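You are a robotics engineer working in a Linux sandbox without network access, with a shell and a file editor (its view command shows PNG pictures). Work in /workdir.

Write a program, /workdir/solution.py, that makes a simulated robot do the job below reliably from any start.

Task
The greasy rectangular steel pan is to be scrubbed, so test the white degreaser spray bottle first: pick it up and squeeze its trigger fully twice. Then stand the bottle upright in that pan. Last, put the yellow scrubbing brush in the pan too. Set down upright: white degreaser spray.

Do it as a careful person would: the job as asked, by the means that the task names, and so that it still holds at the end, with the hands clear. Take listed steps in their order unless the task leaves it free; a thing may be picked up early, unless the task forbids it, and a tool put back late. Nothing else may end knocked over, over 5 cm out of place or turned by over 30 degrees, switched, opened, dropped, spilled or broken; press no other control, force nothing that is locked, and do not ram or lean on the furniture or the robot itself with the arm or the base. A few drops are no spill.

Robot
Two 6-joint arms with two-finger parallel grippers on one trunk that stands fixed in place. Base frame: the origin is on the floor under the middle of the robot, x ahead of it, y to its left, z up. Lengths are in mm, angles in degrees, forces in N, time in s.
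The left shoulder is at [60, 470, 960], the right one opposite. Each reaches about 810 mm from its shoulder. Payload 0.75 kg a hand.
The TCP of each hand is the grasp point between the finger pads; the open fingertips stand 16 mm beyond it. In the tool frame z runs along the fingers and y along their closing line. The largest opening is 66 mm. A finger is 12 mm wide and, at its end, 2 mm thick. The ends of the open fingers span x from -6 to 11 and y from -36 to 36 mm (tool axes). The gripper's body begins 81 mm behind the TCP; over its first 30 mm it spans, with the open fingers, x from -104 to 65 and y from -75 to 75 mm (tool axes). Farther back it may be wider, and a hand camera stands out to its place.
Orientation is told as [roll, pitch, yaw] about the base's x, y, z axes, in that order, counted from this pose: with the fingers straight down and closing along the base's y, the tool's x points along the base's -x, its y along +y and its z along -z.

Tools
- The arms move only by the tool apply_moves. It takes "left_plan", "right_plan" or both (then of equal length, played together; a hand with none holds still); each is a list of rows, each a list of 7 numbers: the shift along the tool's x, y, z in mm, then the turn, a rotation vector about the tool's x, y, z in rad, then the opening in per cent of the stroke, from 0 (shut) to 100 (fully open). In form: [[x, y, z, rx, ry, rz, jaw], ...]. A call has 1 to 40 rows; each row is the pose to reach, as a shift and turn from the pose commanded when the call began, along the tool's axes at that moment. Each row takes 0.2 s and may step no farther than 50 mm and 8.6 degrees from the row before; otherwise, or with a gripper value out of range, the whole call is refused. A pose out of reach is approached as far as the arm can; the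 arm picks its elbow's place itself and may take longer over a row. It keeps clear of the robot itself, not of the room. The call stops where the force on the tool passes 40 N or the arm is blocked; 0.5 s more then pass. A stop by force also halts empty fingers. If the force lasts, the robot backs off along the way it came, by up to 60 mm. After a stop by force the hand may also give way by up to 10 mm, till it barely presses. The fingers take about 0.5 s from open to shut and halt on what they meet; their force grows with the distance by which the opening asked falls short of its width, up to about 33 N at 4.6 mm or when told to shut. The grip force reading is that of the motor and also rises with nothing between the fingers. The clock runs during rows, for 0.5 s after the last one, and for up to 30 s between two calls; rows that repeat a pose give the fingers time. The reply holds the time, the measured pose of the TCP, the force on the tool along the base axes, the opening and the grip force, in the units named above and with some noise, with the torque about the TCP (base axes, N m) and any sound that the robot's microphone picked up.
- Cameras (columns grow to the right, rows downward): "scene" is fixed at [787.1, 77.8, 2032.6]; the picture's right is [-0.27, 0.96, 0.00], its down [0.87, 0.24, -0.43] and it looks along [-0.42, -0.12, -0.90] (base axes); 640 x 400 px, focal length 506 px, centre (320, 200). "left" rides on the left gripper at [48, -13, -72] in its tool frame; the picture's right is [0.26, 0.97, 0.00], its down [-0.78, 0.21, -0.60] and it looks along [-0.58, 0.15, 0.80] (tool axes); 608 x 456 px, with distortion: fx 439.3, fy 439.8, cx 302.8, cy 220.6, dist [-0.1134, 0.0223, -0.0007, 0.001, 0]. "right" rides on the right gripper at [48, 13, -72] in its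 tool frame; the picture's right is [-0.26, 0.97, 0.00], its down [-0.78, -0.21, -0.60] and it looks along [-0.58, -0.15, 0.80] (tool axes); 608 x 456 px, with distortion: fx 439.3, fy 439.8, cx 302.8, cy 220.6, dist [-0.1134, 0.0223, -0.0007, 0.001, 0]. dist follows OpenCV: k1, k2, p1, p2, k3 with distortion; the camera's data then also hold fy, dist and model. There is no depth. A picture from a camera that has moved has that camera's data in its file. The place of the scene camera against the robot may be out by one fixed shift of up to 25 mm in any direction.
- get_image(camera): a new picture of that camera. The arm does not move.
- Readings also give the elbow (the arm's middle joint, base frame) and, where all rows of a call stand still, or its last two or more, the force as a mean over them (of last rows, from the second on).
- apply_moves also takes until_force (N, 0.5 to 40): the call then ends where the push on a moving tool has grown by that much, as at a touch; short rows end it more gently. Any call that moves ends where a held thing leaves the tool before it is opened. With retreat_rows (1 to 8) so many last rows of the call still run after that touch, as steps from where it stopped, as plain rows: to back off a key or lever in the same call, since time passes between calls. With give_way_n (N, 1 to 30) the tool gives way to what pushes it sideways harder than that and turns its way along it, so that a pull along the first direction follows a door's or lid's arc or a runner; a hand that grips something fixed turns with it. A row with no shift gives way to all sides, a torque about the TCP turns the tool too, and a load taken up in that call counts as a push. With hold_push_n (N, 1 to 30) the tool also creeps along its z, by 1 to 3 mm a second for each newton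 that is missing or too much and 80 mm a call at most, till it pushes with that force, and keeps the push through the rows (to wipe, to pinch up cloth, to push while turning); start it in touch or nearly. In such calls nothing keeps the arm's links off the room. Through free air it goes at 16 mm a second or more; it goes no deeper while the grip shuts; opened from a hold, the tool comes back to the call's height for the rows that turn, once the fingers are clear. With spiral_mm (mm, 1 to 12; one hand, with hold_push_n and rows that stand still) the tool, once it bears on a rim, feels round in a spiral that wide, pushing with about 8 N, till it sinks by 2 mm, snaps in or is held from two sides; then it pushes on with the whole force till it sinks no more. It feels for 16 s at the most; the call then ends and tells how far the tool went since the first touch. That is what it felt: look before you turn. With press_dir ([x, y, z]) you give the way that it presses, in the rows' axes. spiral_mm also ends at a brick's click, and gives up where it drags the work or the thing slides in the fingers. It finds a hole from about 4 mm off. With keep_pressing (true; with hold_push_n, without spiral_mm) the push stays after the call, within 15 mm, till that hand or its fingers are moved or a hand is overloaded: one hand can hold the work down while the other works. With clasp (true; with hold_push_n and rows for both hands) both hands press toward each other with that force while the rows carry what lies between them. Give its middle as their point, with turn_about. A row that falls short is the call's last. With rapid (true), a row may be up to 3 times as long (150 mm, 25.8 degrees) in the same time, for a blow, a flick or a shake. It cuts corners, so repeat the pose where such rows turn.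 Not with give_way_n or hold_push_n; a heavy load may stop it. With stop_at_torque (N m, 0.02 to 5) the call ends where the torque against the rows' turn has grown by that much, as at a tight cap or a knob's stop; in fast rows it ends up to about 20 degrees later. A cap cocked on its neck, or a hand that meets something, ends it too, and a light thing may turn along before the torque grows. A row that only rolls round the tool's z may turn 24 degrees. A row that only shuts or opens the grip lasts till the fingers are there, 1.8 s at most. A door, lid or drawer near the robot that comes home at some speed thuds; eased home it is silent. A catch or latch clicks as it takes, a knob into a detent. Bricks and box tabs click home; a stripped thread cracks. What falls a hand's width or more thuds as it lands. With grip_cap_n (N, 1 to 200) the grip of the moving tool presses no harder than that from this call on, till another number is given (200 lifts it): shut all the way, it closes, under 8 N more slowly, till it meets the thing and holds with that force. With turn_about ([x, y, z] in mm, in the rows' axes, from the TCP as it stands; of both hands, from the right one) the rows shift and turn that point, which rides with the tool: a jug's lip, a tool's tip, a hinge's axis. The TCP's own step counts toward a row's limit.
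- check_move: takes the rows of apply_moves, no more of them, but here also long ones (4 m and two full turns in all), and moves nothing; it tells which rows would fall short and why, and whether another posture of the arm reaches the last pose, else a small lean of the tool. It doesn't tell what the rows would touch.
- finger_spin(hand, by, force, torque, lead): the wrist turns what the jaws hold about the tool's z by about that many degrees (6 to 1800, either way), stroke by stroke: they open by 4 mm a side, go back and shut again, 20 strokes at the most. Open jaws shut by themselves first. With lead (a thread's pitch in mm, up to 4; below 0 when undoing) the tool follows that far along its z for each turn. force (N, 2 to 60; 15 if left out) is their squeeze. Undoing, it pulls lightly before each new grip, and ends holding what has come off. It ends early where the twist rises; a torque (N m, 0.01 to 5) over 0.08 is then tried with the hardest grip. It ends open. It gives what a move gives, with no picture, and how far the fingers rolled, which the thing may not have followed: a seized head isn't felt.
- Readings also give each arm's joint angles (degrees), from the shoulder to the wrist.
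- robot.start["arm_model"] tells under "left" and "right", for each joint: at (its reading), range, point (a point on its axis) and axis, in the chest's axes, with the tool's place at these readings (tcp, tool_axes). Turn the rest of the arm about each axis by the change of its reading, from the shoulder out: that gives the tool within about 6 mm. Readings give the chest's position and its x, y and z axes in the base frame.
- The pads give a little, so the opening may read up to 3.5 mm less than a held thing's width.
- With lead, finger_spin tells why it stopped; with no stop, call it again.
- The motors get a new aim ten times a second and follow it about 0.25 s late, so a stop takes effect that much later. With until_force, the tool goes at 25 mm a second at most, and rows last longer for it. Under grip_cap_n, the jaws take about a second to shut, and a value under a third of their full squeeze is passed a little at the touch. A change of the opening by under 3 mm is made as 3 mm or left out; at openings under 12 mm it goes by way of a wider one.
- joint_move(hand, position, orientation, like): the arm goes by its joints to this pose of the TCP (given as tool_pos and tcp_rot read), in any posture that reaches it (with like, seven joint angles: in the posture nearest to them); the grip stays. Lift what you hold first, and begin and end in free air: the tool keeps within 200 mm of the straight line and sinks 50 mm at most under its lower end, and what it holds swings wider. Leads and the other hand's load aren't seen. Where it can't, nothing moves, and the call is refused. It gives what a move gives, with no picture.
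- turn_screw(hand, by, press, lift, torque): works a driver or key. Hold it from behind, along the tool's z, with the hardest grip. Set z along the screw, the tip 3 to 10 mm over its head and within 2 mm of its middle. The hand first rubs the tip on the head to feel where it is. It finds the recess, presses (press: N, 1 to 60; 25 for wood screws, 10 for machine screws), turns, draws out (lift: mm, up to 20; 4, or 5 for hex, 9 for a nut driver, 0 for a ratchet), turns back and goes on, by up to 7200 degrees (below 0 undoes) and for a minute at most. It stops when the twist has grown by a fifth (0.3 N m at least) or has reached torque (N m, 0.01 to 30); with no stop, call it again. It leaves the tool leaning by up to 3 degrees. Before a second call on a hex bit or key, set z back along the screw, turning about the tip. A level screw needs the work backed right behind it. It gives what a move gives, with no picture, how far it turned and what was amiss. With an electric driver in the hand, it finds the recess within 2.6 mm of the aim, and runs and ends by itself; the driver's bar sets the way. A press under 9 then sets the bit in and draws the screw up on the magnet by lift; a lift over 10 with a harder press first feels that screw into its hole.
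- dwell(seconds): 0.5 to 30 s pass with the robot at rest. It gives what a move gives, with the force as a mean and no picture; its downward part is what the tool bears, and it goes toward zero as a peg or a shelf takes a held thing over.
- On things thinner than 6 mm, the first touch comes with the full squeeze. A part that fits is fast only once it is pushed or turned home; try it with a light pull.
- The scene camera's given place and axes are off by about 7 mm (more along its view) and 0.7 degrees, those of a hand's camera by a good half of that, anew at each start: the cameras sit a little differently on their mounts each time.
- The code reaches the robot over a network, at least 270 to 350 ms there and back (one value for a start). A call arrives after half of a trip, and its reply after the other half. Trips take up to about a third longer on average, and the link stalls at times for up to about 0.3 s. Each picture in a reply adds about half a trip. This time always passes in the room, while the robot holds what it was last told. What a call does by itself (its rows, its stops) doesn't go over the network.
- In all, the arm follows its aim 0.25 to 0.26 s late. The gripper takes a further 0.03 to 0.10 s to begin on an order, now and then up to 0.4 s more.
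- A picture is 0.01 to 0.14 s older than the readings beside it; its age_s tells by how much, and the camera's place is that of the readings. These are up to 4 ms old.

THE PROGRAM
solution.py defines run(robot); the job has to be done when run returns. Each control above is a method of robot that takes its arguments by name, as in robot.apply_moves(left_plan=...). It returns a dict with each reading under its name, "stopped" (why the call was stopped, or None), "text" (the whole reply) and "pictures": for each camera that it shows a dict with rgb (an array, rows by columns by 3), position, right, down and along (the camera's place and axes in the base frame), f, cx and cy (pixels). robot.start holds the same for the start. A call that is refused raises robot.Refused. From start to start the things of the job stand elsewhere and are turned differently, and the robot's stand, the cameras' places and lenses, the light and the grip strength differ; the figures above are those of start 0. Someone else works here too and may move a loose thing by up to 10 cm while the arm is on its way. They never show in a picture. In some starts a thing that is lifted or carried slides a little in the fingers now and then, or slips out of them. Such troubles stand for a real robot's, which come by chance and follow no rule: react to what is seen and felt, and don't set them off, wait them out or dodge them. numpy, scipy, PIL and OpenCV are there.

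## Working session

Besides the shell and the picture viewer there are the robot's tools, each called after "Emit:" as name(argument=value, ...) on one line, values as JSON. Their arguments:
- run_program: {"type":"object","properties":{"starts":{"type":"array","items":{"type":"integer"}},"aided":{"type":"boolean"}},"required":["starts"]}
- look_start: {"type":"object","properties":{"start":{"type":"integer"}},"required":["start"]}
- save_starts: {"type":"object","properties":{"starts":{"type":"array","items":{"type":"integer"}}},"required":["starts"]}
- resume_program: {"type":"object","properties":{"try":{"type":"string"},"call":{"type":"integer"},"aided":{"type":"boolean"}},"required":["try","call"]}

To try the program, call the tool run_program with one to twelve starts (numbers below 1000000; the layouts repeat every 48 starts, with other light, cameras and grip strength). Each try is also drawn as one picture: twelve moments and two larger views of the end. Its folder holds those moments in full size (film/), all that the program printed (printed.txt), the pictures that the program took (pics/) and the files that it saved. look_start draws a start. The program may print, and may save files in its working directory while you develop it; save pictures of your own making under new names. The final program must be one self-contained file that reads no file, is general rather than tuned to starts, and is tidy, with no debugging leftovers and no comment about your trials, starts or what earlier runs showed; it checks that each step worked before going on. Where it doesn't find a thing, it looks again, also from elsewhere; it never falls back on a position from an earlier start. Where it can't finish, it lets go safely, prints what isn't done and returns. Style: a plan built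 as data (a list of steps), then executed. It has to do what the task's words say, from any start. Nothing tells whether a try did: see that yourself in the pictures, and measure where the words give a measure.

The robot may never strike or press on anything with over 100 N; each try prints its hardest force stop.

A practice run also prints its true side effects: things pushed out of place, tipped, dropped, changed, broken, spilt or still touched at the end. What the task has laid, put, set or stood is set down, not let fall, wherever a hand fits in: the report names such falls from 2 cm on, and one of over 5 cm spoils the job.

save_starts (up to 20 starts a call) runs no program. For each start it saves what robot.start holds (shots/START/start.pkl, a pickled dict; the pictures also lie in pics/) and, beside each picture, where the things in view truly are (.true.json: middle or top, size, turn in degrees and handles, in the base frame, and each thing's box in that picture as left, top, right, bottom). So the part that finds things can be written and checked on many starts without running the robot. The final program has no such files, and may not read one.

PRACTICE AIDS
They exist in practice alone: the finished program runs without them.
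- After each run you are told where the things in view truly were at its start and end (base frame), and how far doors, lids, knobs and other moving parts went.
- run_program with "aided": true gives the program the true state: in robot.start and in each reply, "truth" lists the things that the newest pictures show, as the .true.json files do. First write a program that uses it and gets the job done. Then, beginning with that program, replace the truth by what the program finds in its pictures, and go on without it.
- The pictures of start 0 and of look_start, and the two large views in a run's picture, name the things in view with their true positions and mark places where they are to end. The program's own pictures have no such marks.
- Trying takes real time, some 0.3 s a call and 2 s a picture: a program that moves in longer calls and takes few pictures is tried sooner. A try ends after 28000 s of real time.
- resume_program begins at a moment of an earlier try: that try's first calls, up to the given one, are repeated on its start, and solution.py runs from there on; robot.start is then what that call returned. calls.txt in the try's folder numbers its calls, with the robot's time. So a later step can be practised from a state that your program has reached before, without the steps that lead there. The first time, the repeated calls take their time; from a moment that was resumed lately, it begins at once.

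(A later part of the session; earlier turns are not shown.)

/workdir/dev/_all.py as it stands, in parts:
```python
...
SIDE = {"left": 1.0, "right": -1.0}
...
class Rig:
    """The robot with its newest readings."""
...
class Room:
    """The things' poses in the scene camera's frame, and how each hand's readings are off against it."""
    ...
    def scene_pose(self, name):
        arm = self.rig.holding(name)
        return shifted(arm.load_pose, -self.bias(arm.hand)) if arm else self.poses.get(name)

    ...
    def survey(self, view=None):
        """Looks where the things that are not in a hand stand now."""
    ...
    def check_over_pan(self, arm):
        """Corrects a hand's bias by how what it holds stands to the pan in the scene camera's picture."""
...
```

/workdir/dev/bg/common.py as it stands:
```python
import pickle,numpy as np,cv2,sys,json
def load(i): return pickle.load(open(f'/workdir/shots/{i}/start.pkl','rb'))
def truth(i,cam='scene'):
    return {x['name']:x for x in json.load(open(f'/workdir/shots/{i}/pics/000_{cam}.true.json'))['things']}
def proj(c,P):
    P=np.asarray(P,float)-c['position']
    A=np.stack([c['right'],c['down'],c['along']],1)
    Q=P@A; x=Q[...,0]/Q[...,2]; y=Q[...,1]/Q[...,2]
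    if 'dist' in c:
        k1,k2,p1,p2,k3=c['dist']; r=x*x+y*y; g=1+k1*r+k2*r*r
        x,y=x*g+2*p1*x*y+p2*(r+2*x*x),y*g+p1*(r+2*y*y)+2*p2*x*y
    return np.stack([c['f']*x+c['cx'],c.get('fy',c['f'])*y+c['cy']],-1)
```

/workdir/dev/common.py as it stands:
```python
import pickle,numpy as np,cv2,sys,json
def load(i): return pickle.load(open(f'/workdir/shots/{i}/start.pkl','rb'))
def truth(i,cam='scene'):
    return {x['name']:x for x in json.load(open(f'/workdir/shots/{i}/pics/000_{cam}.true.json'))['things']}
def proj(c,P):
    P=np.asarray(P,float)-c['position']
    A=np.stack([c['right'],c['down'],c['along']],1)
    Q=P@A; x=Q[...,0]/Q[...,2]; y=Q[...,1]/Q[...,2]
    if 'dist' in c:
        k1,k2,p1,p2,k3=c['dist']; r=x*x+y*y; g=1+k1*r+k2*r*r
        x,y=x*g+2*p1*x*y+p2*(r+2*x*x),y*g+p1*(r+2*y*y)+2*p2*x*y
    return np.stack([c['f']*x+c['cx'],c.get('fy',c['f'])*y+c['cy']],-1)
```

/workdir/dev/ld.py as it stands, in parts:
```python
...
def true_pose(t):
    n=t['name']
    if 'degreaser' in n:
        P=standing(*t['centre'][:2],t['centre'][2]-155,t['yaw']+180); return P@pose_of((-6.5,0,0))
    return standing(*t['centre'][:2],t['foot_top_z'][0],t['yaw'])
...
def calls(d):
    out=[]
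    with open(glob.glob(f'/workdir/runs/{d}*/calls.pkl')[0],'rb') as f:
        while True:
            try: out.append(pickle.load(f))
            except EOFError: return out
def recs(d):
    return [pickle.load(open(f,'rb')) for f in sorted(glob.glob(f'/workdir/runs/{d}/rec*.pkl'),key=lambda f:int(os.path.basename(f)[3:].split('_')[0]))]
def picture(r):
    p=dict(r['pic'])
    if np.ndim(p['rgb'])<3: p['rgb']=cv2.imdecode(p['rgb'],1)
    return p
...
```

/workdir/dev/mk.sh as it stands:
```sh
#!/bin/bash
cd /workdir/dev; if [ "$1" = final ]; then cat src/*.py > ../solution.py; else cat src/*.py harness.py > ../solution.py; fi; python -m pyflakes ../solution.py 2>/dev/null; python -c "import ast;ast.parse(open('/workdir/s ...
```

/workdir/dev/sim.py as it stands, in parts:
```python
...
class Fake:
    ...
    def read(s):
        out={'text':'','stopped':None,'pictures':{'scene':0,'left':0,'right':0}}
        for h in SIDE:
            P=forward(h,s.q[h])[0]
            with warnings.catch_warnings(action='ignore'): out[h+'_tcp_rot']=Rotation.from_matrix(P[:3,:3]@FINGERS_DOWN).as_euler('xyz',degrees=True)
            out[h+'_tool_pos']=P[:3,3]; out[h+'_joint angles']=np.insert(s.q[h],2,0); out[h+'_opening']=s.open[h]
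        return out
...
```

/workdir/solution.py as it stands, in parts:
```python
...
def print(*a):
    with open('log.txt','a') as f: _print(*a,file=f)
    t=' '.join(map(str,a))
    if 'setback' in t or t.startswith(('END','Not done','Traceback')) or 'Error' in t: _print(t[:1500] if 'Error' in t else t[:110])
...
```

```bash
cd /workdir/dev; cat > lint.py <<'E'
import symtable,builtins,ast,re,glob
s=''.join(open(f).read() for f in sorted(glob.glob('/workdir/dev/src/*.py')))
top=symtable.symtable(s,'s','exec'); have={x.get_name() for x in top.get_symbols() if x.is_assigned() or x.is_imported() or x.is_namespace()}|set(dir(builtins))
def walk(t,path):
    for x in t.get_symbols():
        n=x.get_name()
        if x.is_global() and x.is_referenced() and n not in have: print('undefined',path,n)
        if t is not top and t.get_type()=='function' and x.is_local() and n in have-set(dir(builtins)): print('shadows',path,n)
    for c in t.get_children(): walk(c,path+'.'+c.get_name())
walk(top,'')
tree=ast.parse(s); names=set()
for n in ast.walk(tree):
    if isinstance(n,(ast.FunctionDef,ast.ClassDef)): names.add(n.name)
    if isinstance(n,ast.Name) and isinstance(n.ctx,ast.Store): names.add(n.id)
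    if isinstance(n,ast.Attribute) and isinstance(n.ctx,ast.Store): names.add(n.attr)
    if isinstance(n,ast.alias): names.add(n.asname or n.name)
    if isinstance(n,ast.FunctionDef):
        st={m.id for m in ast.walk(n) if isinstance(m,ast.Name) and isinstance(m.ctx,ast.Store)}|{a.arg for a in n.args.args}
        ld={m.id for m in ast.walk(n) if isinstance(m,ast.Name) and isinstance(m.ctx,ast.Load)}
        if st-ld-{'_','self'}: print('unused in',n.name,st-ld-{'_','self'})
print('once',[n for n in names if len(re.findall(r'\b'+n+r'\b',s))<2])
print('long',[k for k,l in enumerate(s.split('\n'),1) if len(l)>120], 'lines',s.count('\n'))
E
python lint.py; sed -i 's/python -m pyflakes ..\/solution.py 2>\/dev\/null; //' mk.sh; ./mk.sh
```

```text
shadows .spin s
shadows .standing x
shadows .standing y
shadows .standing z
shadows .backed distance
shadows .forward waist
shadows .forward elbow
shadows .postures s
shadows .leaning elbow
shadows .overload elbow
shadows .lathe z
shadows .plate x
shadows .plate z
shadows .plate y
shadows .slab x
shadows .slab y
shadows .slab s
shadows .slab z
shadows .tube x
shadows .tube z
shadows .rounded_rectangle z
shadows .bottle_look z
shadows .finger_parts z
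shadows .finger_parts low
shadows .finger_parts high
shadows .finger_parts x
shadows .finger_parts y
shadows .View.__init__ high
shadows .View.__init__ low
shadows .View.at_height z
shadows .View.outline s
shadows .View.outline.genexpr x
shadows .View.channel high
shadows .View.channel low
shadows .View.fit inside
shadows .best_of.lambda s
shadows .surest.lambda s
shadows .colour_patches z
shadows .area_cells x
shadows .area_cells y
shadows .find_pan x
shadows .find_pan y
shadows .find_brush x
shadows .find_brush y
shadows .find_bottle x
shadows .find_bottle y
shadows .find_from_afar x
shadows .find_from_afar y
shadows .find_from_afar.genexpr s
shadows .trigger_pull s
shadows .pivoted_brush.lambda s
shadows .collar_slope.shade z
shadows .corners_of low
shadows .corners_of high
shadows .cloud_of low
shadows .cloud_of high
shadows .arm_solids elbow
shadows .Obstacles.__init__ low
shadows .Obstacles.__init__ high
shadows .Obstacles.arm_gap elbow
shadows .Arm.lag.energy elbow
shadows .Room.unseen x
shadows .Room.unseen y
shadows .Room.overview box
shadows .Room.look_out x
shadows .Room.look_out y
shadows .Planner.stations x
shadows .Planner.stations y
shadows .Planner.counter_places x
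shadows .Planner.counter_places y
shadows .Planner.spot_below inside
shadows .Planner.bottle_places x
shadows .Planner.bottle_places y
shadows .Planner.brush_places x
shadows .Planner.brush_places y
shadows .Choices.brush_way x
shadows .Choices.brush_way y
shadows .Skills.pick high
shadows .Skills.put_in_pan inside
unused in joint_path {'hand'}
unused in anywhere {'pose'}
once []
long [] lines 2190
```

Emit:
run_program(starts=[5052,6001,6006,6013,6018,6023,6027,6032,6036,6040,6043,6045], aided=true)

```text
start 5052: the program ran to its end; ended at 336 s after 156 calls; force stops 0; side effects: none; picture: runs/043_start5052/film.png
truly, at the start (base frame, mm): white degreaser spray middle [543.0, -190.0, 1010.0], turned -24.0 degrees; degreaser trigger middle [512.0, -177.0, 1120.0], turned to -0.0 degrees (shut 0.0, open 22.0); gastro pan top [435.0, 106.0, 859.0], turned -154.0 degrees; scrubbing brush middle [444.0, -433.0, 897.0], turned 159.0 degrees; steam pan middle [435.0, 106.0, 905.0], turned -154.0 degrees; sponge middle [700.0, 455.0, 871.0]
truly, at the end (base frame, mm): white degreaser spray middle [506.0, 107.0, 1014.0], turned -44.0 degrees; degreaser trigger middle [481.0, 130.0, 1124.0], turned to -0.0 degrees (shut 0.0, open 22.0); gastro pan top [435.0, 106.0, 859.0], turned -154.0 degrees; scrubbing brush middle [397.0, 72.0, 901.0], turned -106.0 degrees; steam pan middle [435.0, 106.0, 905.0], turned -154.0 degrees
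truly, parts that move: degreaser trigger turns from 0 (shut) to 22 (open) degrees: -0 at the start, -0 to 22 on the way, -0 at the end; sanitiser pump slides from 0 (shut) to 20 (open) mm: -0 at the start, -0 to -0 on the way, -0 at the end; dish soap pump slides from 0 (shut) to 20 (open) mm: -0 at the start, -0 to -0 on the way, -0 at the end; utensil drawer slides from 0 (shut) to 400 (open) mm: 0 at the start, 0 to 0 on the way, 0 at the end
END calls 156 pics 49 t 335.2 cpu 34

start 6001: the program ran to its end; ended at 400 s after 193 calls; force stops 0; side effects: none; picture: runs/043_start6001/film.png
truly, at the start (base frame, mm): white degreaser spray middle [566.0, -232.0, 1010.0], turned -138.0 degrees; degreaser trigger middle [591.0, -209.0, 1120.0], turned to -0.0 degrees (shut 0.0, open 22.0); gastro pan top [452.0, 109.0, 859.0], turned 137.0 degrees; scrubbing brush middle [336.0, -367.0, 897.0], turned 118.0 degrees; steam pan middle [452.0, 109.0, 905.0], turned 137.0 degrees; sponge middle [700.0, 505.0, 871.0]
truly, at the end (base frame, mm): white degreaser spray middle [479.0, 28.0, 1014.0], turned -129.0 degrees; gastro pan top [452.0, 109.0, 859.0], turned 137.0 degrees; scrubbing brush middle [475.0, 146.0, 901.0], turned 154.0 degrees; steam pan middle [452.0, 109.0, 905.0], turned 137.0 degrees
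truly, parts that move: degreaser trigger turns from 0 (shut) to 22 (open) degrees: -0 at the start, -0 to 22 on the way, -0 at the end; sanitiser pump slides from 0 (shut) to 20 (open) mm: -0 at the start, -0 to -0 on the way, -0 at the end; dish soap pump slides from 0 (shut) to 20 (open) mm: -0 at the start, -0 to -0 on the way, -0 at the end; utensil drawer slides from 0 (shut) to 400 (open) mm: 0 at the start, 0 to 0 on the way, 0 at the end; towel drawer slides from 0 (shut) to 400 (open) mm: 0 at the start, 0 to 0 on the way, 0 at the end
END calls 193 pics 58 t 399.4 cpu 33

start 6006: the program ran to its end; ended at 335 s after 170 calls; force stops 0; side effects: none; picture: runs/043_start6006/film.png
truly, at the start (base frame, mm): white degreaser spray middle [569.0, -347.0, 1010.0], turned 150.0 degrees; degreaser trigger middle [598.0, -364.0, 1120.0], turned to -0.0 degrees (shut 0.0, open 22.0); gastro pan top [470.0, -29.0, 859.0], turned 0.0 degrees; scrubbing brush middle [397.0, -257.0, 897.0], turned -31.0 degrees; steam pan middle [470.0, -29.0, 905.0], turned 0.0 degrees; sponge middle [700.0, 455.0, 871.0]
truly, at the end (base frame, mm): white degreaser spray middle [550.0, 10.0, 1014.0], turned -161.0 degrees; degreaser trigger middle [582.0, 21.0, 1124.0], turned to -0.0 degrees (shut 0.0, open 22.0); scrubbing brush middle [410.0, -35.0, 901.0], turned 106.0 degrees; steam pan middle [470.0, -29.0, 905.0], turned 0.0 degrees
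truly, parts that move: degreaser trigger turns from 0 (shut) to 22 (open) degrees: -0 at the start, -0 to 22 on the way, -0 at the end; dish soap pump slides from 0 (shut) to 20 (open) mm: -0 at the start, -0 to -0 on the way, -0 at the end; utensil drawer slides from 0 (shut) to 400 (open) mm: 0 at the start, 0 to 0 on the way, 0 at the end
  setback: the right hand's camera doesn't see the brush
END calls 170 pics 56 t 334.7 cpu 31

start 6013: the program ran to its end; ended at 470 s after 217 calls; force stops 0; side effects: none; picture: runs/043_start6013/film.png
truly, at the start (base frame, mm): white degreaser spray middle [528.0, -306.0, 1010.0], turned 37.0 degrees; degreaser trigger middle [501.0, -326.0, 1120.0], turned to -0.0 degrees (shut 0.0, open 22.0); gastro pan top [444.0, 103.0, 859.0], turned -5.0 degrees; scrubbing brush middle [356.0, -273.0, 897.0], turned 131.0 degrees; steam pan middle [444.0, 103.0, 905.0], turned -5.0 degrees; sponge middle [750.0, 505.0, 871.0]
truly, at the end (base frame, mm): white degreaser spray middle [504.0, 87.0, 1014.0], turned -159.0 degrees; degreaser trigger middle [535.0, 99.0, 1124.0], turned to -0.0 degrees (shut 0.0, open 22.0); gastro pan top [444.0, 103.0, 859.0], turned -5.0 degrees; scrubbing brush middle [374.0, 96.0, 901.0], turned -124.0 degrees; steam pan middle [444.0, 103.0, 905.0], turned -5.0 degrees
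truly, parts that move: degreaser trigger turns from 0 (shut) to 22 (open) degrees: -0 at the start, -0 to 22 on the way, -0 at the end; utensil drawer slides from 0 (shut) to 400 (open) mm: 0 at the start, 0 to 0 on the way, 0 at the end; sanitiser pump slides from 0 (shut) to 20 (open) mm: -0 at the start, -0 to -0 on the way, -0 at the end; dish soap pump slides from 0 (shut) to 20 (open) mm: -0 at the start, -0 to -0 on the way, -0 at the end; towel drawer slides from 0 (shut) to 400 (open) mm: 0 at the start, 0 to 0 on the way, 0 at the end
  setback: the bottle has been moved
END calls 217 pics 64 t 469.4 cpu 51

start 6018: the program ran to its end; ended at 341 s after 160 calls; force stops 0; side effects: none; picture: runs/043_start6018/film.png
truly, at the start (base frame, mm): white degreaser spray middle [562.0, -204.0, 1010.0], turned -152.0 degrees; degreaser trigger middle [592.0, -188.0, 1120.0], turned to -0.0 degrees (shut 0.0, open 22.0); gastro pan top [434.0, 135.0, 859.0], turned -164.0 degrees; scrubbing brush middle [335.0, -278.0, 897.0], turned -16.0 degrees; steam pan middle [434.0, 135.0, 905.0], turned -164.0 degrees; sponge middle [700.0, 505.0, 871.0]
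truly, at the end (base frame, mm): white degreaser spray middle [507.0, 116.0, 1014.0], turned -146.0 degrees; degreaser trigger middle [535.0, 135.0, 1124.0], turned to -0.0 degrees (shut 0.0, open 22.0); gastro pan top [434.0, 135.0, 859.0], turned -164.0 degrees; scrubbing brush middle [398.0, 106.0, 901.0], turned 64.0 degrees; steam pan middle [434.0, 135.0, 905.0], turned -164.0 degrees
truly, parts that move: degreaser trigger turns from 0 (shut) to 22 (open) degrees: -0 at the start, -0 to 22 on the way, -0 at the end; dish soap pump slides from 0 (shut) to 20 (open) mm: -0 at the start, -0 to -0 on the way, -0 at the end; utensil drawer slides from 0 (shut) to 400 (open) mm: 0 at the start, 0 to 0 on the way, 0 at the end; sanitiser pump slides from 0 (shut) to 20 (open) mm: -0 at the start, -0 to -0 on the way, -0 at the end
slide bottle 6 0
slide bottle -6 0
END calls 160 pics 51 t 340.4 cpu 33

start 6023: the program ran to its end; ended at 418 s after 205 calls; force stops 0; side effects: none; picture: runs/043_start6023/film.png
truly, at the start (base frame, mm): white degreaser spray middle [513.0, -291.0, 1010.0], turned -51.0 degrees; degreaser trigger middle [492.0, -265.0, 1120.0], turned to -0.0 degrees (shut 0.0, open 22.0); gastro pan top [414.0, 154.0, 859.0], turned -154.0 degrees; scrubbing brush middle [306.0, -308.0, 897.0], turned -64.0 degrees; steam pan middle [414.0, 154.0, 905.0], turned -154.0 degrees; sponge middle [700.0, 555.0, 871.0]
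truly, at the end (base frame, mm): white degreaser spray middle [361.0, 83.0, 1014.0], turned -44.0 degrees; degreaser trigger middle [337.0, 106.0, 1124.0], turned to -0.0 degrees (shut 0.0, open 22.0); gastro pan top [414.0, 154.0, 859.0], turned -154.0 degrees; scrubbing brush middle [487.0, 183.0, 901.0], turned -53.0 degrees; steam pan middle [414.0, 154.0, 905.0], turned -154.0 degrees
truly, parts that move: degreaser trigger turns from 0 (shut) to 22 (open) degrees: -0 at the start, -0 to 22 on the way, -0 at the end; sanitiser pump slides from 0 (shut) to 20 (open) mm: -0 at the start, -0 to -0 on the way, -0 at the end; utensil drawer slides from 0 (shut) to 400 (open) mm: 0 at the start, 0 to 0 on the way, 0 at the end; dish soap pump slides from 0 (shut) to 20 (open) mm: -0 at the start, -0 to -0 on the way, -0 at the end
  setback: the brush has moved
END calls 205 pics 64 t 417.1 cpu 45

start 6027: the program ran to its end; ended at 389 s after 196 calls; force stops 0; side effects: none; picture: runs/043_start6027/film.png
truly, at the start (base frame, mm): white degreaser spray middle [556.0, -312.0, 1010.0], turned -14.0 degrees; degreaser trigger middle [523.0, -304.0, 1120.0], turned to -0.0 degrees (shut 0.0, open 22.0); gastro pan top [419.0, 103.0, 859.0], turned 31.0 degrees; scrubbing brush middle [374.0, -196.0, 897.0], turned -15.0 degrees; steam pan middle [419.0, 103.0, 905.0], turned 31.0 degrees; sponge middle [700.0, 505.0, 871.0]
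truly, at the end (base frame, mm): white degreaser spray middle [505.0, 104.0, 1014.0], turned -48.0 degrees; degreaser trigger middle [482.0, 129.0, 1124.0], turned to -0.0 degrees (shut 0.0, open 22.0); gastro pan top [419.0, 103.0, 859.0], turned 31.0 degrees; scrubbing brush middle [370.0, 79.0, 901.0], turned 93.0 degrees; steam pan middle [419.0, 103.0, 905.0], turned 31.0 degrees
truly, parts that move: degreaser trigger turns from 0 (shut) to 22 (open) degrees: -0 at the start, -0 to 22 on the way, -0 at the end; sanitiser pump slides from 0 (shut) to 20 (open) mm: -0 at the start, -0 to -0 on the way, -0 at the end; utensil drawer slides from 0 (shut) to 400 (open) mm: 0 at the start, 0 to 0 on the way, 0 at the end; dish soap pump slides from 0 (shut) to 20 (open) mm: -0 at the start, -0 to -0 on the way, -0 at the end
slide bottle 0 0
END calls 196 pics 63 t 388.8 cpu 43

start 6032: the program ran to its end; ended at 456 s after 236 calls; force stops 0; side effects: none; picture: runs/043_start6032/film.png
truly, at the start (base frame, mm): white degreaser spray middle [667.0, -155.0, 1010.0], turned -9.0 degrees; gastro pan top [536.0, 128.0, 859.0], turned -12.0 degrees; scrubbing brush middle [488.0, -354.0, 897.0], turned -161.0 degrees; steam pan middle [536.0, 128.0, 905.0], turned -12.0 degrees
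truly, at the end (base frame, mm): white degreaser spray middle [605.0, 116.0, 1014.0], turned 142.0 degrees; gastro pan top [536.0, 128.0, 859.0], turned -12.0 degrees; scrubbing brush middle [492.0, 136.0, 901.0], turned -67.0 degrees; steam pan middle [536.0, 128.0, 905.0], turned -12.0 degrees
truly, parts that move: sanitiser pump slides from 0 (shut) to 20 (open) mm: -0 at the start, -0 to -0 on the way, -0 at the end; dish soap pump slides from 0 (shut) to 20 (open) mm: -0 at the start, -0 to -0 on the way, -0 at the end; utensil drawer slides from 0 (shut) to 400 (open) mm: 0 at the start, 0 to 0 on the way, 0 at the end; degreaser trigger turns from 0 (shut) to 22 (open) degrees: -0 at the start, -0 to 22 on the way, -0 at the end
END calls 235 pics 72 t 455.4 cpu 49

start 6036: the program ran to its end; ended at 407 s after 195 calls; force stops 0; side effects: none; picture: runs/043_start6036/film.png
truly, at the start (base frame, mm): white degreaser spray middle [681.0, -189.0, 1010.0], turned -32.0 degrees; degreaser trigger middle [653.0, -171.0, 1120.0], turned to -0.0 degrees (shut 0.0, open 22.0); gastro pan top [509.0, 89.0, 859.0], turned 9.0 degrees; scrubbing brush middle [437.0, -190.0, 897.0], turned -71.0 degrees; steam pan middle [509.0, 89.0, 905.0], turned 9.0 degrees
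truly, at the end (base frame, mm): white degreaser spray middle [568.0, 46.0, 1014.0], turned -6.0 degrees; degreaser trigger middle [534.0, 49.0, 1124.0], turned to -0.0 degrees (shut 0.0, open 22.0); gastro pan top [509.0, 89.0, 859.0], turned 9.0 degrees; scrubbing brush middle [495.0, 137.0, 901.0], turned -171.0 degrees; steam pan middle [509.0, 89.0, 905.0], turned 9.0 degrees
truly, parts that move: degreaser trigger turns from 0 (shut) to 22 (open) degrees: -0 at the start, -0 to 22 on the way, -0 at the end; sanitiser pump slides from 0 (shut) to 20 (open) mm: -0 at the start, -0 to -0 on the way, -0 at the end; dish soap pump slides from 0 (shut) to 20 (open) mm: -0 at the start, -0 to -0 on the way, -0 at the end; utensil drawer slides from 0 (shut) to 400 (open) mm: 0 at the start, 0 to 0 on the way, 0 at the end
slide brush 5 34
  setback: the brush has turned in the fingers
END calls 194 pics 61 t 406.7 cpu 42

start 6040: the program ran to its end; ended at 348 s after 170 calls; force stops 0; side effects: none; picture: runs/043_start6040/film.png
truly, at the start (base frame, mm): white degreaser spray middle [559.0, -227.0, 1010.0], turned 168.0 degrees; degreaser trigger middle [592.0, -234.0, 1120.0], turned to -0.0 degrees (shut 0.0, open 22.0); gastro pan top [373.0, 69.0, 859.0], turned -84.0 degrees; scrubbing brush middle [414.0, -245.0, 897.0], turned 51.0 degrees; steam pan middle [373.0, 69.0, 905.0], turned -84.0 degrees; baked-on ramekin middle [483.0, -650.0, 878.0], turned -90.0 degrees; sponge middle [700.0, 505.0, 871.0]
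truly, at the end (base frame, mm): white degreaser spray middle [408.0, 146.0, 1014.0], turned -147.0 degrees; degreaser trigger middle [437.0, 164.0, 1124.0], turned to -0.0 degrees (shut 0.0, open 22.0); gastro pan top [373.0, 69.0, 859.0], turned -84.0 degrees; scrubbing brush middle [376.0, 1.0, 901.0], turned -11.0 degrees; steam pan middle [373.0, 69.0, 905.0], turned -84.0 degrees; baked-on ramekin middle [483.0, -650.0, 878.0], turned -90.0 degrees
truly, parts that move: degreaser trigger turns from 0 (shut) to 22 (open) degrees: -0 at the start, -0 to 22 on the way, -0 at the end; sanitiser pump slides from 0 (shut) to 20 (open) mm: -0 at the start, -0 to -0 on the way, -0 at the end; dish soap pump slides from 0 (shut) to 20 (open) mm: -0 at the start, -0 to -0 on the way, -0 at the end; utensil drawer slides from 0 (shut) to 400 (open) mm: 0 at the start, 0 to 0 on the way, 0 at the end
  setback: the brush has moved
END calls 170 pics 56 t 347.6 cpu 33

start 6043: the program ran to its end; ended at 493 s after 249 calls; force stops 0; side effects: none; picture: runs/043_start6043/film.png
truly, at the start (base frame, mm): white degreaser spray middle [638.0, -282.0, 1010.0], turned -141.0 degrees; degreaser trigger middle [664.0, -261.0, 1120.0], turned to -0.0 degrees (shut 0.0, open 22.0); gastro pan top [418.0, 89.0, 859.0], turned -115.0 degrees; scrubbing brush middle [364.0, -384.0, 897.0], turned -120.0 degrees; steam pan middle [418.0, 89.0, 905.0], turned -115.0 degrees
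truly, at the end (base frame, mm): white degreaser spray middle [444.0, 154.0, 1014.0], turned -109.0 degrees; degreaser trigger middle [455.0, 186.0, 1124.0], turned to -0.0 degrees (shut 0.0, open 22.0); gastro pan top [418.0, 89.0, 859.0], turned -115.0 degrees; scrubbing brush middle [361.0, 35.0, 901.0], turned 177.0 degrees; steam pan middle [418.0, 89.0, 905.0], turned -115.0 degrees
truly, parts that move: degreaser trigger turns from 0 (shut) to 22 (open) degrees: -0 at the start, -0 to 22 on the way, -0 at the end; sanitiser pump slides from 0 (shut) to 20 (open) mm: -0 at the start, -0 to -0 on the way, -0 at the end; utensil drawer slides from 0 (shut) to 400 (open) mm: 0 at the start, 0 to 0 on the way, 0 at the end; dish soap pump slides from 0 (shut) to 20 (open) mm: -0 at the start, -0 to -0 on the way, -0 at the end; towel drawer slides from 0 (shut) to 400 (open) mm: 0 at the start, 0 to 0 on the way, 0 at the end
slide bottle 0 0
  setback: the bottle did not get over its place in the pan
slide brush 5 14
  setback: the brush has turned in the fingers
  setback: a pose is out of the right arm's reach
  setback: a pose is out of the right arm's reach
  setback: a pose is out of the right arm's reach
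  setback: a pose is out of the right arm's reach
  setback: a pose is out of the right arm's reach
  setback: a pose is out of the right arm's reach
END calls 249 pics 77 t 491.7 cpu 45

start 6045: the program ran to its end; ended at 478 s after 218 calls; force stops 1, the hardest at 40 N; side effects: degreaser was dropped, not set down; picture: runs/043_start6045/film.png
truly, at the start (base frame, mm): white degreaser spray middle [649.0, -172.0, 1010.0], turned 164.0 degrees; degreaser trigger middle [682.0, -181.0, 1120.0], turned to -0.0 degrees (shut 0.0, open 22.0); gastro pan top [470.0, 143.0, 859.0], turned 0.0 degrees; scrubbing brush middle [429.0, -117.0, 897.0], turned 126.0 degrees; steam pan middle [470.0, 143.0, 905.0], turned 0.0 degrees
truly, at the end (base frame, mm): white degreaser spray middle [515.0, 865.0, 684.0], turned -27.0 degrees; degreaser trigger middle [473.0, 889.0, 788.0], turned to -0.0 degrees (shut 0.0, open 22.0); gastro pan top [470.0, 143.0, 859.0], turned 0.0 degrees; scrubbing brush middle [429.0, -117.0, 897.0], turned 126.0 degrees; steam pan middle [470.0, 143.0, 905.0], turned 0.0 degrees
truly, parts that move: degreaser trigger turns from 0 (shut) to 22 (open) degrees: -0 at the start, -0 to 22 on the way, -0 at the end; sanitiser pump slides from 0 (shut) to 20 (open) mm: -0 at the start, -0 to -0 on the way, -0 at the end; dish soap pump slides from 0 (shut) to 20 (open) mm: -0 at the start, -0 to -0 on the way, -0 at the end; utensil drawer slides from 0 (shut) to 400 (open) mm: 0 at the start, 0 to 0 on the way, 0 at the end
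slide bottle 0 0
  setback: the bottle met something on its way down
  setback: a move was stopped: stopped in row 33 (left hand): the force on the tool passed its limit at 40 N (
  setback: the left hand's camera doesn't see the bottle
  setback: the bottle has been moved
  setback: no hand can reach the bottle
  setback: no hand can reach the bottle
  setback: no hand can reach the bottle
  setback: no hand can reach the bottle
  setback: no hand can reach the bottle
Not done: pick up the bottle; stand the bottle upright in the pan; pick up the brush; put the brush in the pan
END calls 218 pics 79 t 460.5 cpu 102
```

```bash
cd /workdir; grep -v "bottle sc\|brush sc\|brushlook\|heard: click" runs/043_start6045/log.txt | cut -c1-230 | head -75
```

```text
take the hands out of the view
   [0 t0] #0 survey bottle [ 628. -197.  855.] -14 err [-15.2 -26.9] brush [ 412. -142.  855.] 125 err [-16.7 -25.1] pan [454. 123. 855.] 180 err [-16.  -20.5]
find the pan, the bottle and the brush
   [8 t13] #1 survey bottle [ 627. -197.  855.] -13 err [-15.3 -26.9] brush [ 412. -142.  855.] 125 err [-16.7 -25.4] pan [454. 123. 855.] 180 err [-16.  -20.5]
pick up the bottle
   [8 t13] pick right bottle bearing 20 dip -8
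   [13 t25] #2 survey bottle [ 627. -197.  855.] -13 err [-15.3 -26.8] brush [ 412. -142.  855.] 125 err [-16.7 -25.4] pan [454. 123. 855.] 180 err [-16.  -20.4]
   [29 t50] picked right bottle open 31.9 grip [  5.2   1.7 207.3] bias [20.9 50.  -4.3] true [ 661.7 -156.3  909. ] yaw -15 tilt 1
bring the free hand to the trigger
   [32 t68] carried to [ 597.5 -249.9  909.5] yaw -61 err 1.7 open 31.9 q [ 41.  37.  66.  81. -84. -81.]
   [40 t81] touch 8.4 xy [-0.8  0.6] open 31.9 true [ 583.2 -267.2  854. ] yaw -64 tilt 2
pick up the bottle
   [44 t91] pick right bottle bearing 60 dip -8
   [47 t97] #13 survey bottle [ 559. -291.  855.] -60 err [-17.8 -24.3] brush [ 412. -142.  855.] 125 err [-16.7 -25.4] pan [454. 123. 855.] 180 err [-16.  -20.4]
   [64 t124] picked right bottle open 31.9 grip [  2.8   4.4 208.7] bias [26.3 46.3 -5.1] true [ 577.  -265.2  914. ] yaw -63 tilt 0
bring the free hand to the trigger
   [64 t124] route right 3 legs
   [69 t144] carried to [ 321.4 -129.4  908.7] yaw -30 err 1.9 open 31.5 q [ 69.  -8. 133.  50. -55. -44.]
   [77 t158] touch 4.8 xy [-0.7 -0.2] open 31.5 true [ 318.5 -145.6  855. ] yaw -32 tilt 2
pick up the bottle
   [81 t167] route right 2 legs
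   [86 t180] pick left bottle bearing -40 dip -8
   [86 t180] route left 2 legs
   [92 t188] #24 survey bottle [ 295. -174.  855.] -31 err [-26.1 -30.1] brush [ 412. -142.  855.] 125 err [-16.7 -25.4] pan [454. 123. 855.] 180 err [-16.1 -20.5]
   [109 t214] picked left bottle open 32.3 grip [  3.1  -2.6 212.1] bias [40.6 44.7  6.9] true [ 335.4 -165.7  917. ] yaw -31 tilt 0
bring the free hand to the trigger
   [112 t226] carried to [ 331.  -100.2  998.7] yaw -70 err 0.9 open 32.3 q [ 49.  33.  57. -77. -62.  86.]
squeeze the trigger fully
   [135 t269] SHUT 46.7 true [ 314.  -114.8  988. ] yaw -72 tilt 1 trigger 22.0
   [139 t287] PULL 22 0.5670257945228087
squeeze the trigger fully again
   [149 t313] SHUT 47.1 true [ 315.  -114.8  988. ] yaw -72 tilt 1 trigger 22.0
   [153 t331] PULL 22 0.5908753768299323
stand the bottle upright in the pan
   [158 t343] #53 survey brush [ 412. -142.  855.] 125 err [-16.7 -25.4] pan [454. 123. 855.] 180 err [-16.  -20.4]
   [163 t355] SLIDE bottle grip [  7.1  -6.  212.1] turn 0 open 30.0 true [567.8 113.  970. ] yaw -50 tilt 3 inpan [ 97.8 -30.  115. ]
   [163 t355] carried to [564.3 127.6 998.5] yaw -50 err 3.5 open 30.0 q [ 17.  37.  51. -79. -73.  92.]
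   [164 t355] #57 survey brush [ 412. -142.  855.] 125 err [-16.7 -25.4] pan [454. 123. 855.] 180 err [-16.  -20.4]
   [164 t355] over pan sc 0.30 seen 0.26 bias [40.6 44.7  6.9] believed [-69.8  39.5 136.5] true [567.8 113.  970. ] yaw -50 tilt 3 inpan [ 97.8 -30.  115. ]
   [167 t360] #58 survey brush [ 412. -142.  855.] 125 err [-16.7 -25.4] pan [454. 123. 855.] 180 err [-16.  -20.4]
   [167 t360] over pan sc 0.34 seen 0.23 bias [40.6 44.7  6.9] believed [-83.7  50.5 139.2] true [579.8 100.  973. ] yaw -50 tilt 3 inpan [109.8 -43.  118. ]
   [172 t368] touch 115.9 xy [-2.  -1.1] open 30.0 true [576.9 100.1 953. ] yaw -51 tilt 3 inpan [106.9 -42.9  98. ]
  setback: the bottle met something on its way down
   [174 t371] #61 survey brush [ 412. -142.  855.] 125 err [-16.7 -25.4] pan [454. 123. 855.] 180 err [-16.  -20.4]
stand the bottle upright in the pan
   [175 t371] #62 survey brush [ 412. -142.  855.] 125 err [-16.7 -25.4] pan [454. 123. 855.] 180 err [-16.  -20.4]
   [176 t371] route left 3 legs
   [178 t381] TEXT apply_moves ['stopped in row 33 (left hand): the force on the tool passed its limit at 40 N (the readings are from after the stop); the commanded pose is now the measured one']
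  setback: a move was stopped: stopped in row 33 (left hand): the force on the tool passed its limit at 40 N (the readings are from after the stop); the commanded pose is now the measured one
   [179 t389] #64 survey brush [ 412. -142.  855.] 125 err [-16.7 -25.4] pan [454. 123. 855.] 180 err [-15.9 -20.4]
stand the bottle upright in the pan
   [180 t389] #65 survey brush [ 412. -142.  855.] 125 err [-16.7 -25.4] pan [454. 123. 855.] 180 err [-16.  -20.4]
   [184 t396] carried to [656.4 596.2 922.9] yaw -12 err 7.7 open 29.3 q [-30.  46.  50. -78. -83.  86.]
   [189 t405] touch 33.2 xy [0.6 0.9] open 29.3 true [660.7 578.5 862. ] yaw -13 tilt 4
pick up the bottle
   [194 t417] pick left bottle bearing 10 dip -8
   [194 t417] route left 2 legs
   [198 t424] #69 survey bottle [613. 551. 855.] -12 err [  81.3 -131.8] brush [ 412. -142.  855.] 125 err [-16.7 -25.4] pan [454. 123. 855.] 180 err [-16.  -20.4]
  setback: the left hand's camera doesn't see the bottle
   [202 t438] TEXT joint_move ['heard: thud']
   [205 t444] #72 survey bottle [613. 551. 855.] -12 err [  92.  -310.9] brush [ 412. -142.  855.] 125 err [-16.7 -25.4] pan [454. 123. 855.] 180 err [-16.  -20.4]
pick up the bottle
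   [205 t444] pick left bottle bearing 30 dip -8
   [209 t453] #73 survey bottle [272. 295. 855.] -102 err [-248.7 -567.1] brush [ 412. -142.  855.] 125 err [-16.7 -25.4] pan [454. 123. 855.] 180 err [-16.  -20.4]
  setback: the bottle has been moved
   [213 t460] #74 survey bottle [272. 295. 855.] -102 err [-248.7 -567.1] brush [ 412. -142.  855.] 125 err [-16.7 -25.4] pan [454. 123. 855.] 180 err [-16.  -20.4]
pick up the bottle
  setback: no hand can reach the bottle
   [214 t460] #75 survey bottle [272. 295. 855.] -102 err [-248.7 -567.1] brush [ 412. -142.  855.] 125 err [-16.7 -25.4] pan [454. 123. 855.] 180 err [-16.  -20.4]
pick up the bottle
  setback: no hand can reach the bottle
   [215 t460] #76 survey bottle [272. 295. 855.] -102 err [-248.7 -567.1] brush [ 412. -142.  855.] 125 err [-16.7 -25.4] pan [454. 123. 855.] 180 err [-16.  -20.4]
pick up the bottle
  setback: no hand can reach the bottle
   [216 t460] #77 survey bottle [272. 295. 855.] -102 err [-248.7 -567.1] brush [ 412. -142.  855.] 125 err [-16.7 -25.4] pan [454. 123. 855.] 180 err [-16.  -20.4]
```

View /workdir/runs/043_start6045/film.png

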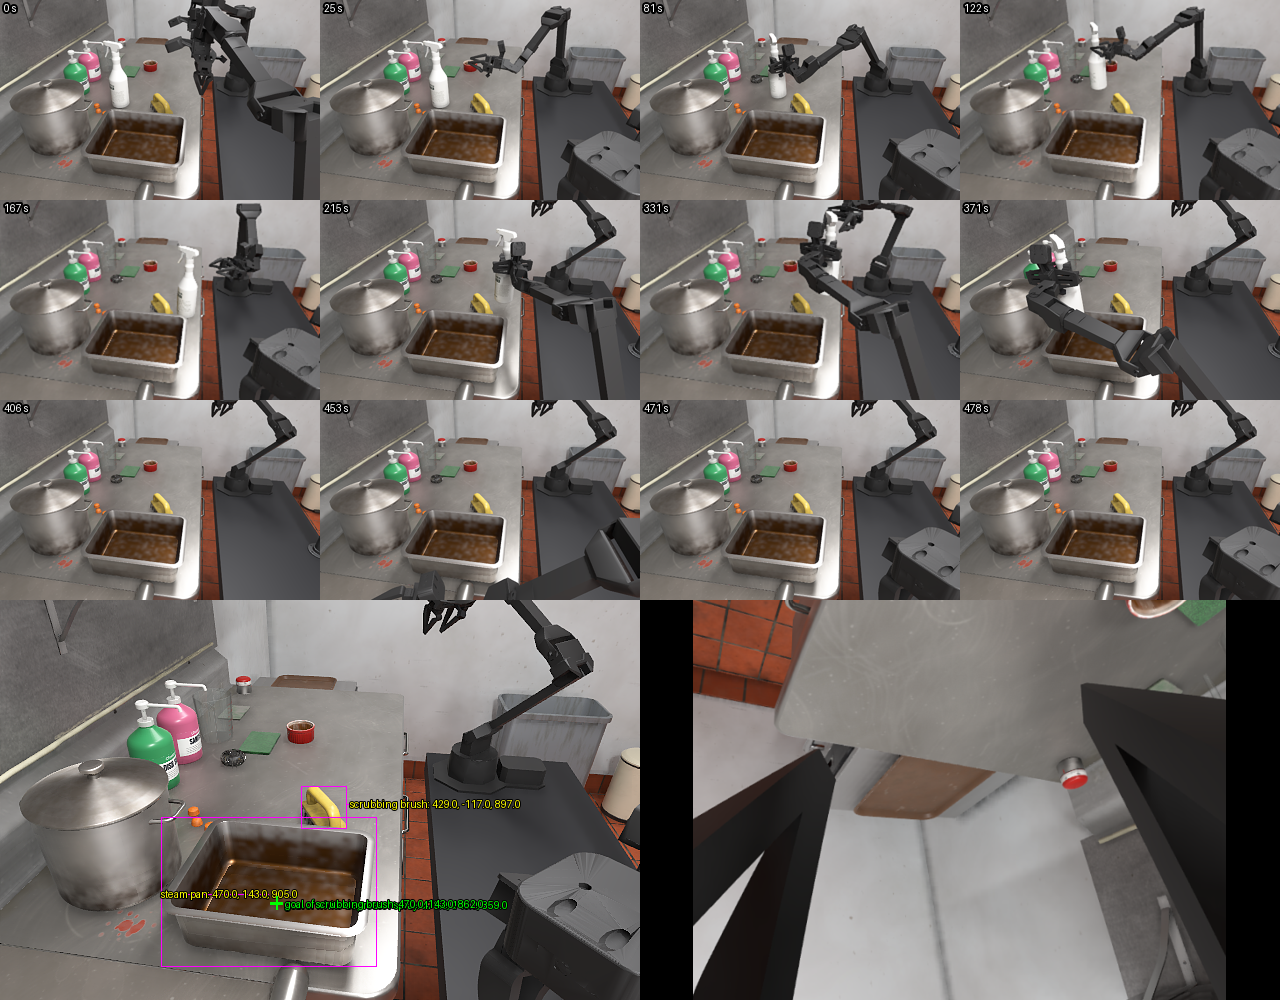

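```bash
cd /workdir/dev; cat > mkover.py <<'E'
from ld import *
import re
S=[]
for f in sorted(glob.glob('/workdir/runs/0[34]*/log.txt')):
    d=f.split('/')[-2]
    if int(d[:3])<36: continue
    txt=open(f).read(); R=None; prev=None
    for m in re.finditer(r'#(\d+) survey[^\n]*\n[^\n]*over pan sc ([\d.]+) seen ([\d.]+)',txt):
        R=R or recs(d); r=R[int(m[1])-1]
        h=next(h for h in SIDE if r['held'][h][0]); name=r['held'][h][0]
        if r['truth']: S.append((d,int(m[1]),h,name,r,float(m[2]),float(m[3]),prev is None or int(m[1])>prev+1)); prev=int(m[1])
pickle.dump(S,open('over.pkl','wb')); print(len(S))
E
python mkover.py; cat > t_over.py <<'E'
from ld import *
import sys
np.set_printoptions(suppress=True,precision=0,linewidth=200)
S=pickle.load(open('over.pkl','rb')); N={'pan':'steam pan','bottle':'white degreaser spray','brush':'scrubbing brush'}
class R0:
    class Refused(Exception): pass
def room_of(r):
    rb=R0(); rb.start=dict(r['read']); rig=Rig(rb); room=Room(rig); room.poses=dict(r['poses']); room.biases=dict(r['biases']); room.camera_error=r['camera_error']
    for h,a in rig.arms.items(): a.held,a.grip=r['held'][h]; a.mount=r['mount'][h]
    rig.picture=lambda cam:picture(r)
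    return room
def err(room,r,name):
    T=true_pose(r['truth'][N[name]]); P=true_pose(r['truth'][N['pan']]); t=r['truth'][N[name]]
    if name=='bottle': T[2,3]=t['foot_top_z'][0]
    return (room.scene_pose(name)-room.poses['pan'])[:3,3]-(T-P)[:3,3]
if __name__=='__main__':
  E=[]
  for d,n,h,name,r,sc,seen,first in S:
    if name!='bottle' or not first: continue
    room=room_of(r); e0=err(room,r,name); room.survey=lambda v:None
    held=room.check_over_pan(room.rig.arms[h]); e1=err(room,r,name); E.append((np.hypot(*e0[:2]),np.hypot(*e1[:2])))
    if max(E[-1])>14: print(d,n,h[0],e0,e1,held and f'{held.score:.2f} {held.seen:.2f}','' if (e0!=e1).any() else 'UNUSED')
  E=np.array(E); print(len(E),np.percentile(E,[50,75,90,100],axis=0).T)
E
python t_over.py
```

```text
159
040_start2028 44 r [-10.  12.   8.] [-10.  12.   8.] 0.58 0.65 UNUSED
041_start4054 33 r [  3. -14.  -2.] [ 3.  9. -2.] 0.88 0.78 
041_start4059 33 r [  5. -18.   6.] [-1.  2.  6.] 0.76 0.58 
042_start4059 33 r [  5. -15.   4.] [-0.  3.  4.] 0.74 0.57 
042_start4076 46 r [ 4. 14.  2.] [ 6. 13.  2.] 0.76 0.57 
042_start4079 33 r [ -2. -20.  10.] [ -2. -20.  10.] 0.85 0.23 UNUSED
043_start6027 45 r [ 13. -11.  17.] [-12.   3.  17.] 0.94 0.58 
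043_start6045 57 l [-28. -10.  22.] [-28. -10.  22.] 0.30 0.26 UNUSED
58 [[ 7. 11. 15. 30.]
 [ 6. 10. 13. 30.]]
```

```bash
cd /workdir/dev; cat > x4.py <<'E'
from ld import *
import sys
np.set_printoptions(suppress=True,precision=1,linewidth=200)
d,h,a,b=sys.argv[1],sys.argv[2],int(sys.argv[3]),int(sys.argv[4])
for c in calls(d)[a-1:b]:
    if h+'_tool_pos' in c[3]:
        rows=c[2].get(h+'_plan',[])
        print(c[0],c[1][:5],len(rows),rows and np.array(rows[-1][:3]),c[3][h+'_tool_pos'],c[3][h+'_opening'],c[3][h+'_wrist_force'],np.delete(c[3][h+'_joint angles'],2))
E
python x4.py 043_start6045 left 158 193; grep -v "bottle sc\|brush sc\|brushlook\|heard: click\|survey" ../runs/043_start6043/log.txt | cut -c1-200 | sed -n '/stand the bottle/,$p'
```

```text
160 apply 27 [ -45.5  145.  -283.4] [566.3, 118.1, 1202.3] 30.0 [-22.3, 5.3, -10.4] [ 17.1  37.   52.1 -80.1 -72.6  92. ]
161 apply 5 [-12.9  -1.8   1.3] [565.6, 118.7, 1210.6] 30.0 [-26.3, 8.2, -14.1] [ 17.1  37.   51.1 -79.4 -72.6  91.9]
165 apply 6 [-0.1  9.6 14.3] [575.0, 108.3, 1219.4] 30.0 [-33.7, 12.4, -15.8] [ 17.9  41.2  42.1 -80.8 -71.   96.5]
166 apply 4 [ 8.7 -0.3  0. ] [574.9, 106.5, 1213.2] 30.0 [-2.5, -0.3, -3.0] [ 17.9  41.9  41.7 -81.1 -71.7  95.5]
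169 apply 7 [ 8.1 -3.2 -3. ] [576.2, 106.7, 1195.1] 30.0 [31.9, -9.9, 4.9] [ 17.9  41.9  46.  -78.4 -72.6  91. ]
170 apply 7 [22.8  1.8 -4.1] [568.3, 106.5, 1193.4] 30.0 [23.7, -9.4, 10.2] [ 18.2  40.   49.7 -77.8 -73.1  87. ]
171 apply 5 [14.7 14.7 -3.9] [573.4, 105.7, 1194.0] 30.0 [-24.6, 6.4, 1.1] [ 18.1  41.1  47.3 -78.9 -72.4  90. ]
173 apply 6 [-19.    0.8   3. ] [580.9, 104.4, 1194.3] 30.0 [-31.0, 10.2, -7.1] [ 17.9  43.3  41.6 -82.5 -71.8  96.6]
177 apply 10 [-71.9  -3.4 -66.9] [594.6, 183.8, 1237.6] 30.0 [-18.2, 1.5, -13.6] [  9.4  43.4  32.4 -84.9 -78.6 107. ]
178 apply 37 [  -8.1   58.6 -437.7] [669.5, 582.5, 1151.1] 29.3 [-7.5, -3.7, -4.9] [-28.8  45.5  45.3 -81.9 -80.7  93.3]
182 apply 5 [ -9.2 -10.2 -10.7] [664.0, 585.7, 1134.6] 29.3 [27.4, 13.7, -5.6] [-29.2  45.7  50.  -78.4 -82.9  85.5]
183 apply 4 [ 0.5  1.6 -3. ] [662.3, 589.8, 1135.1] 29.3 [12.0, 4.7, -9.6] [-29.7  45.7  50.  -78.3 -83.1  86.1]
185 apply 7 [25.8 -0.2 -4.7] [659.9, 590.4, 1121.0] 29.3 [23.0, 13.4, -1.9] [-29.8  45.6  53.  -77.7 -83.8  82.5]
186 apply 7 [31.9 -0.1 -2.6] [657.1, 591.1, 1107.7] 29.3 [20.2, 14.4, 5.5] [-29.9  45.5  56.7 -75.9 -84.5  78.4]
187 apply 5 [3.1 1.  4.1] [657.4, 589.5, 1106.0] 29.3 [-1.7, 4.8, 0.8] [-29.9  45.2  56.4 -77.7 -84.   79.6]
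188 apply 5 [ 6.1 -1.8  1.5] [656.9, 586.0, 1107.3] 29.3 [-11.2, -2.3, 3.5] [-29.7  45.2  56.  -78.2 -84.3  79.6]
190 apply 4 [ 5.3  1.  -0.8] [656.1, 585.1, 1105.8] 29.3 [7.2, 8.2, 7.6] [-29.6  45.2  56.2 -78.3 -84.6  79.3]
191 apply 2 [0 0 0] [656.8, 580.7, 1102.3] 42.6 [2.6, 6.0, 4.5] [-29.3  45.2  56.3 -79.2 -84.6  79.8]
192 apply 9 [39.5  1.1 -7.1] [652.4, 584.2, 1095.7] 42.6 [10.7, 12.3, 24.0] [-29.7  45.2  59.1 -76.8 -85.7  76.3]
193 apply 3 [0 0 0] [653.7, 583.8, 1080.8] 66.1 [2.3, 6.2, 12.8] [-29.6  46.2  59.6 -77.6 -85.8  74.6]
stand the bottle upright in the pan
   [75 t166] route right 2 legs
   [80 t183] SLIDE bottle grip [ 10.4  -3.3 210.1] turn 0 open 30.4 true [383.2 146.6 986. ] yaw 101 tilt 4 inpan [-37.5 -55.9 131. ]
   [80 t183] carried to [378.7 148.  994.9] yaw 98 err 5.3 open 30.4 q [ 57.  35.  55. -71. -25.  65.]
   [81 t183] over pan sc 0.96 seen 0.45 bias [-1.3 27.5 -0.5] believed [ 27.3  48.4 140.4] true [383.2 146.6 986. ] yaw 101 tilt 4 inpan [-37.5 -55.9 131. ]
   [83 t187] over pan sc 0.96 seen 0.47 bias [ 2.1  1.8 -0.5] believed [ 63.4  64.6 140. ] true [386.2 160.6 985. ] yaw 101 tilt 4 inpan [-51.5 -59.1 130. ]
   [87 t193] over pan sc 0.98 seen 0.35 bias [ 2.1  1.8 -0.5] believed [ 60.8  47.5 143.3] true [400.2 151.6 988. ] yaw 101 tilt 4 inpan [-49.2 -42.6 133. ]
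  setback: the bottle did not get over its place in the pan
stand the bottle upright in the pan
   [95 t213] carried to [433.6 141.  992.9] yaw 69 err 12.0 open 30.4 q [ 62.  38.  48.  66. -12. -75.]
   [96 t213] over pan sc 0.68 seen 0.43 bias [ 2.1  1.8 -0.5] believed [ 65.7   9.3 138.3] true [437.9 140.9 982. ] yaw 71 tilt 3 inpan [-55.4  -3.9 127. ]
   [107 t233] touch 11.5 xy [-0.  -0.8] open 30.4 true [439.9 138.9 859. ] yaw 71 tilt 3 inpan [-54.4  -1.2   4. ]
pick up the brush
   [116 t250] pick right brush bearing 180 dip 60
   [133 t278] SLIDE brush grip [-7.4 -1.1 77.6] turn 14 open 23.9 true [ 368. -380.  966.] yaw -120 tilt 14
  setback: the brush has turned in the fingers
put the brush in the pan
   [140 t296] carried to [ 384.4   67.4 1025.1] yaw -177 err 4.4 open 23.9 q [ 64.  36.  34. -18.  82.  59.]
   [141 t296] over pan sc 0.62 seen 0.61 bias [ 7.4 15.3 -1.3] believed [-36.1  22.7 171.4] true [ 369.   52. 1001.] yaw 176 tilt 21 inpan [ 54.2 -28.8 146. ]
  setback: a pose is out of the right arm's reach
put the brush in the pan
   [159 t331] carried to [ 383.2   63.2 1030.8] yaw -177 err 1.5 open 23.9 q [ 64.  35.  35. -18.  82.  60.]
   [160 t331] over pan sc 0.57 seen 0.59 bias [ 7.4 15.3 -1.3] believed [-40.5  22.1 177.1] true [ 369.   48. 1007.] yaw 176 tilt 21 inpan [ 57.9 -27.1 152. ]
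  setback: a pose is out of the right arm's reach
put the brush in the pan
   [175 t361] carried to [ 430.9   50.7 1029.9] yaw -162 err 2.0 open 23.9 q [ 59.  35.  37. -15.  76.  40.]
   [176 t361] over pan sc 0.68 seen 0.58 bias [ 6.6 16.2 -1.3] believed [-32.5 -27.6 176.3] true [416.  35. 999.] yaw -170 tilt 22 inpan [ 49.8  21.  144. ]
  setback: a pose is out of the right arm's reach
put the brush in the pan
   [192 t392] carried to [ 428.    53.8 1027.9] yaw -162 err 1.4 open 23.9 q [ 59.  35.  37. -15.  76.  41.]
   [193 t392] over pan sc 0.67 seen 0.58 bias [ 6.3 15.9 -1.3] believed [-30.6 -23.8 174.2] true [413.  38. 997.] yaw -170 tilt 22 inpan [ 48.3  17.  142. ]
  setback: a pose is out of the right arm's reach
put the brush in the pan
   [207 t420] carried to [ 427.3   53.9 1030.5] yaw -162 err 2.2 open 23.9 q [ 59.  36.  35. -15.  77.  40.]
   [208 t420] over pan sc 0.67 seen 0.57 bias [ 7.  16.1 -1.3] believed [-31.2 -22.6 176.8] true [ 412.   38. 1000.] yaw -170 tilt 22 inpan [ 48.8  16.1 145. ]
  setback: a pose is out of the right arm's reach
put the brush in the pan
   [218 t439] route right 2 legs
   [222 t449] carried to [ 383.6   64.  1029.2] yaw -177 err 0.7 open 23.9 q [ 64.  36.  34. -17.  82.  60.]
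   [223 t449] over pan sc 0.64 seen 0.62 bias [ 6.  15.4 -1.3] believed [-39.1  20.7 175.6] true [ 370.   49. 1005.] yaw 175 tilt 21 inpan [ 56.5 -26.6 150. ]
   [239 t479] touch 0.7 xy [-0.1  0.7] open 23.9 true [361.  37. 859.] yaw 177 tilt 2 inpan [ 71.2 -29.7   4. ]
  setback: a pose is out of the right arm's reach
   [241 t482] route right 2 legs
take the hands clear and look the work over
The job is done.
END calls 249 pics 77 t 491.7 cpu 45
```

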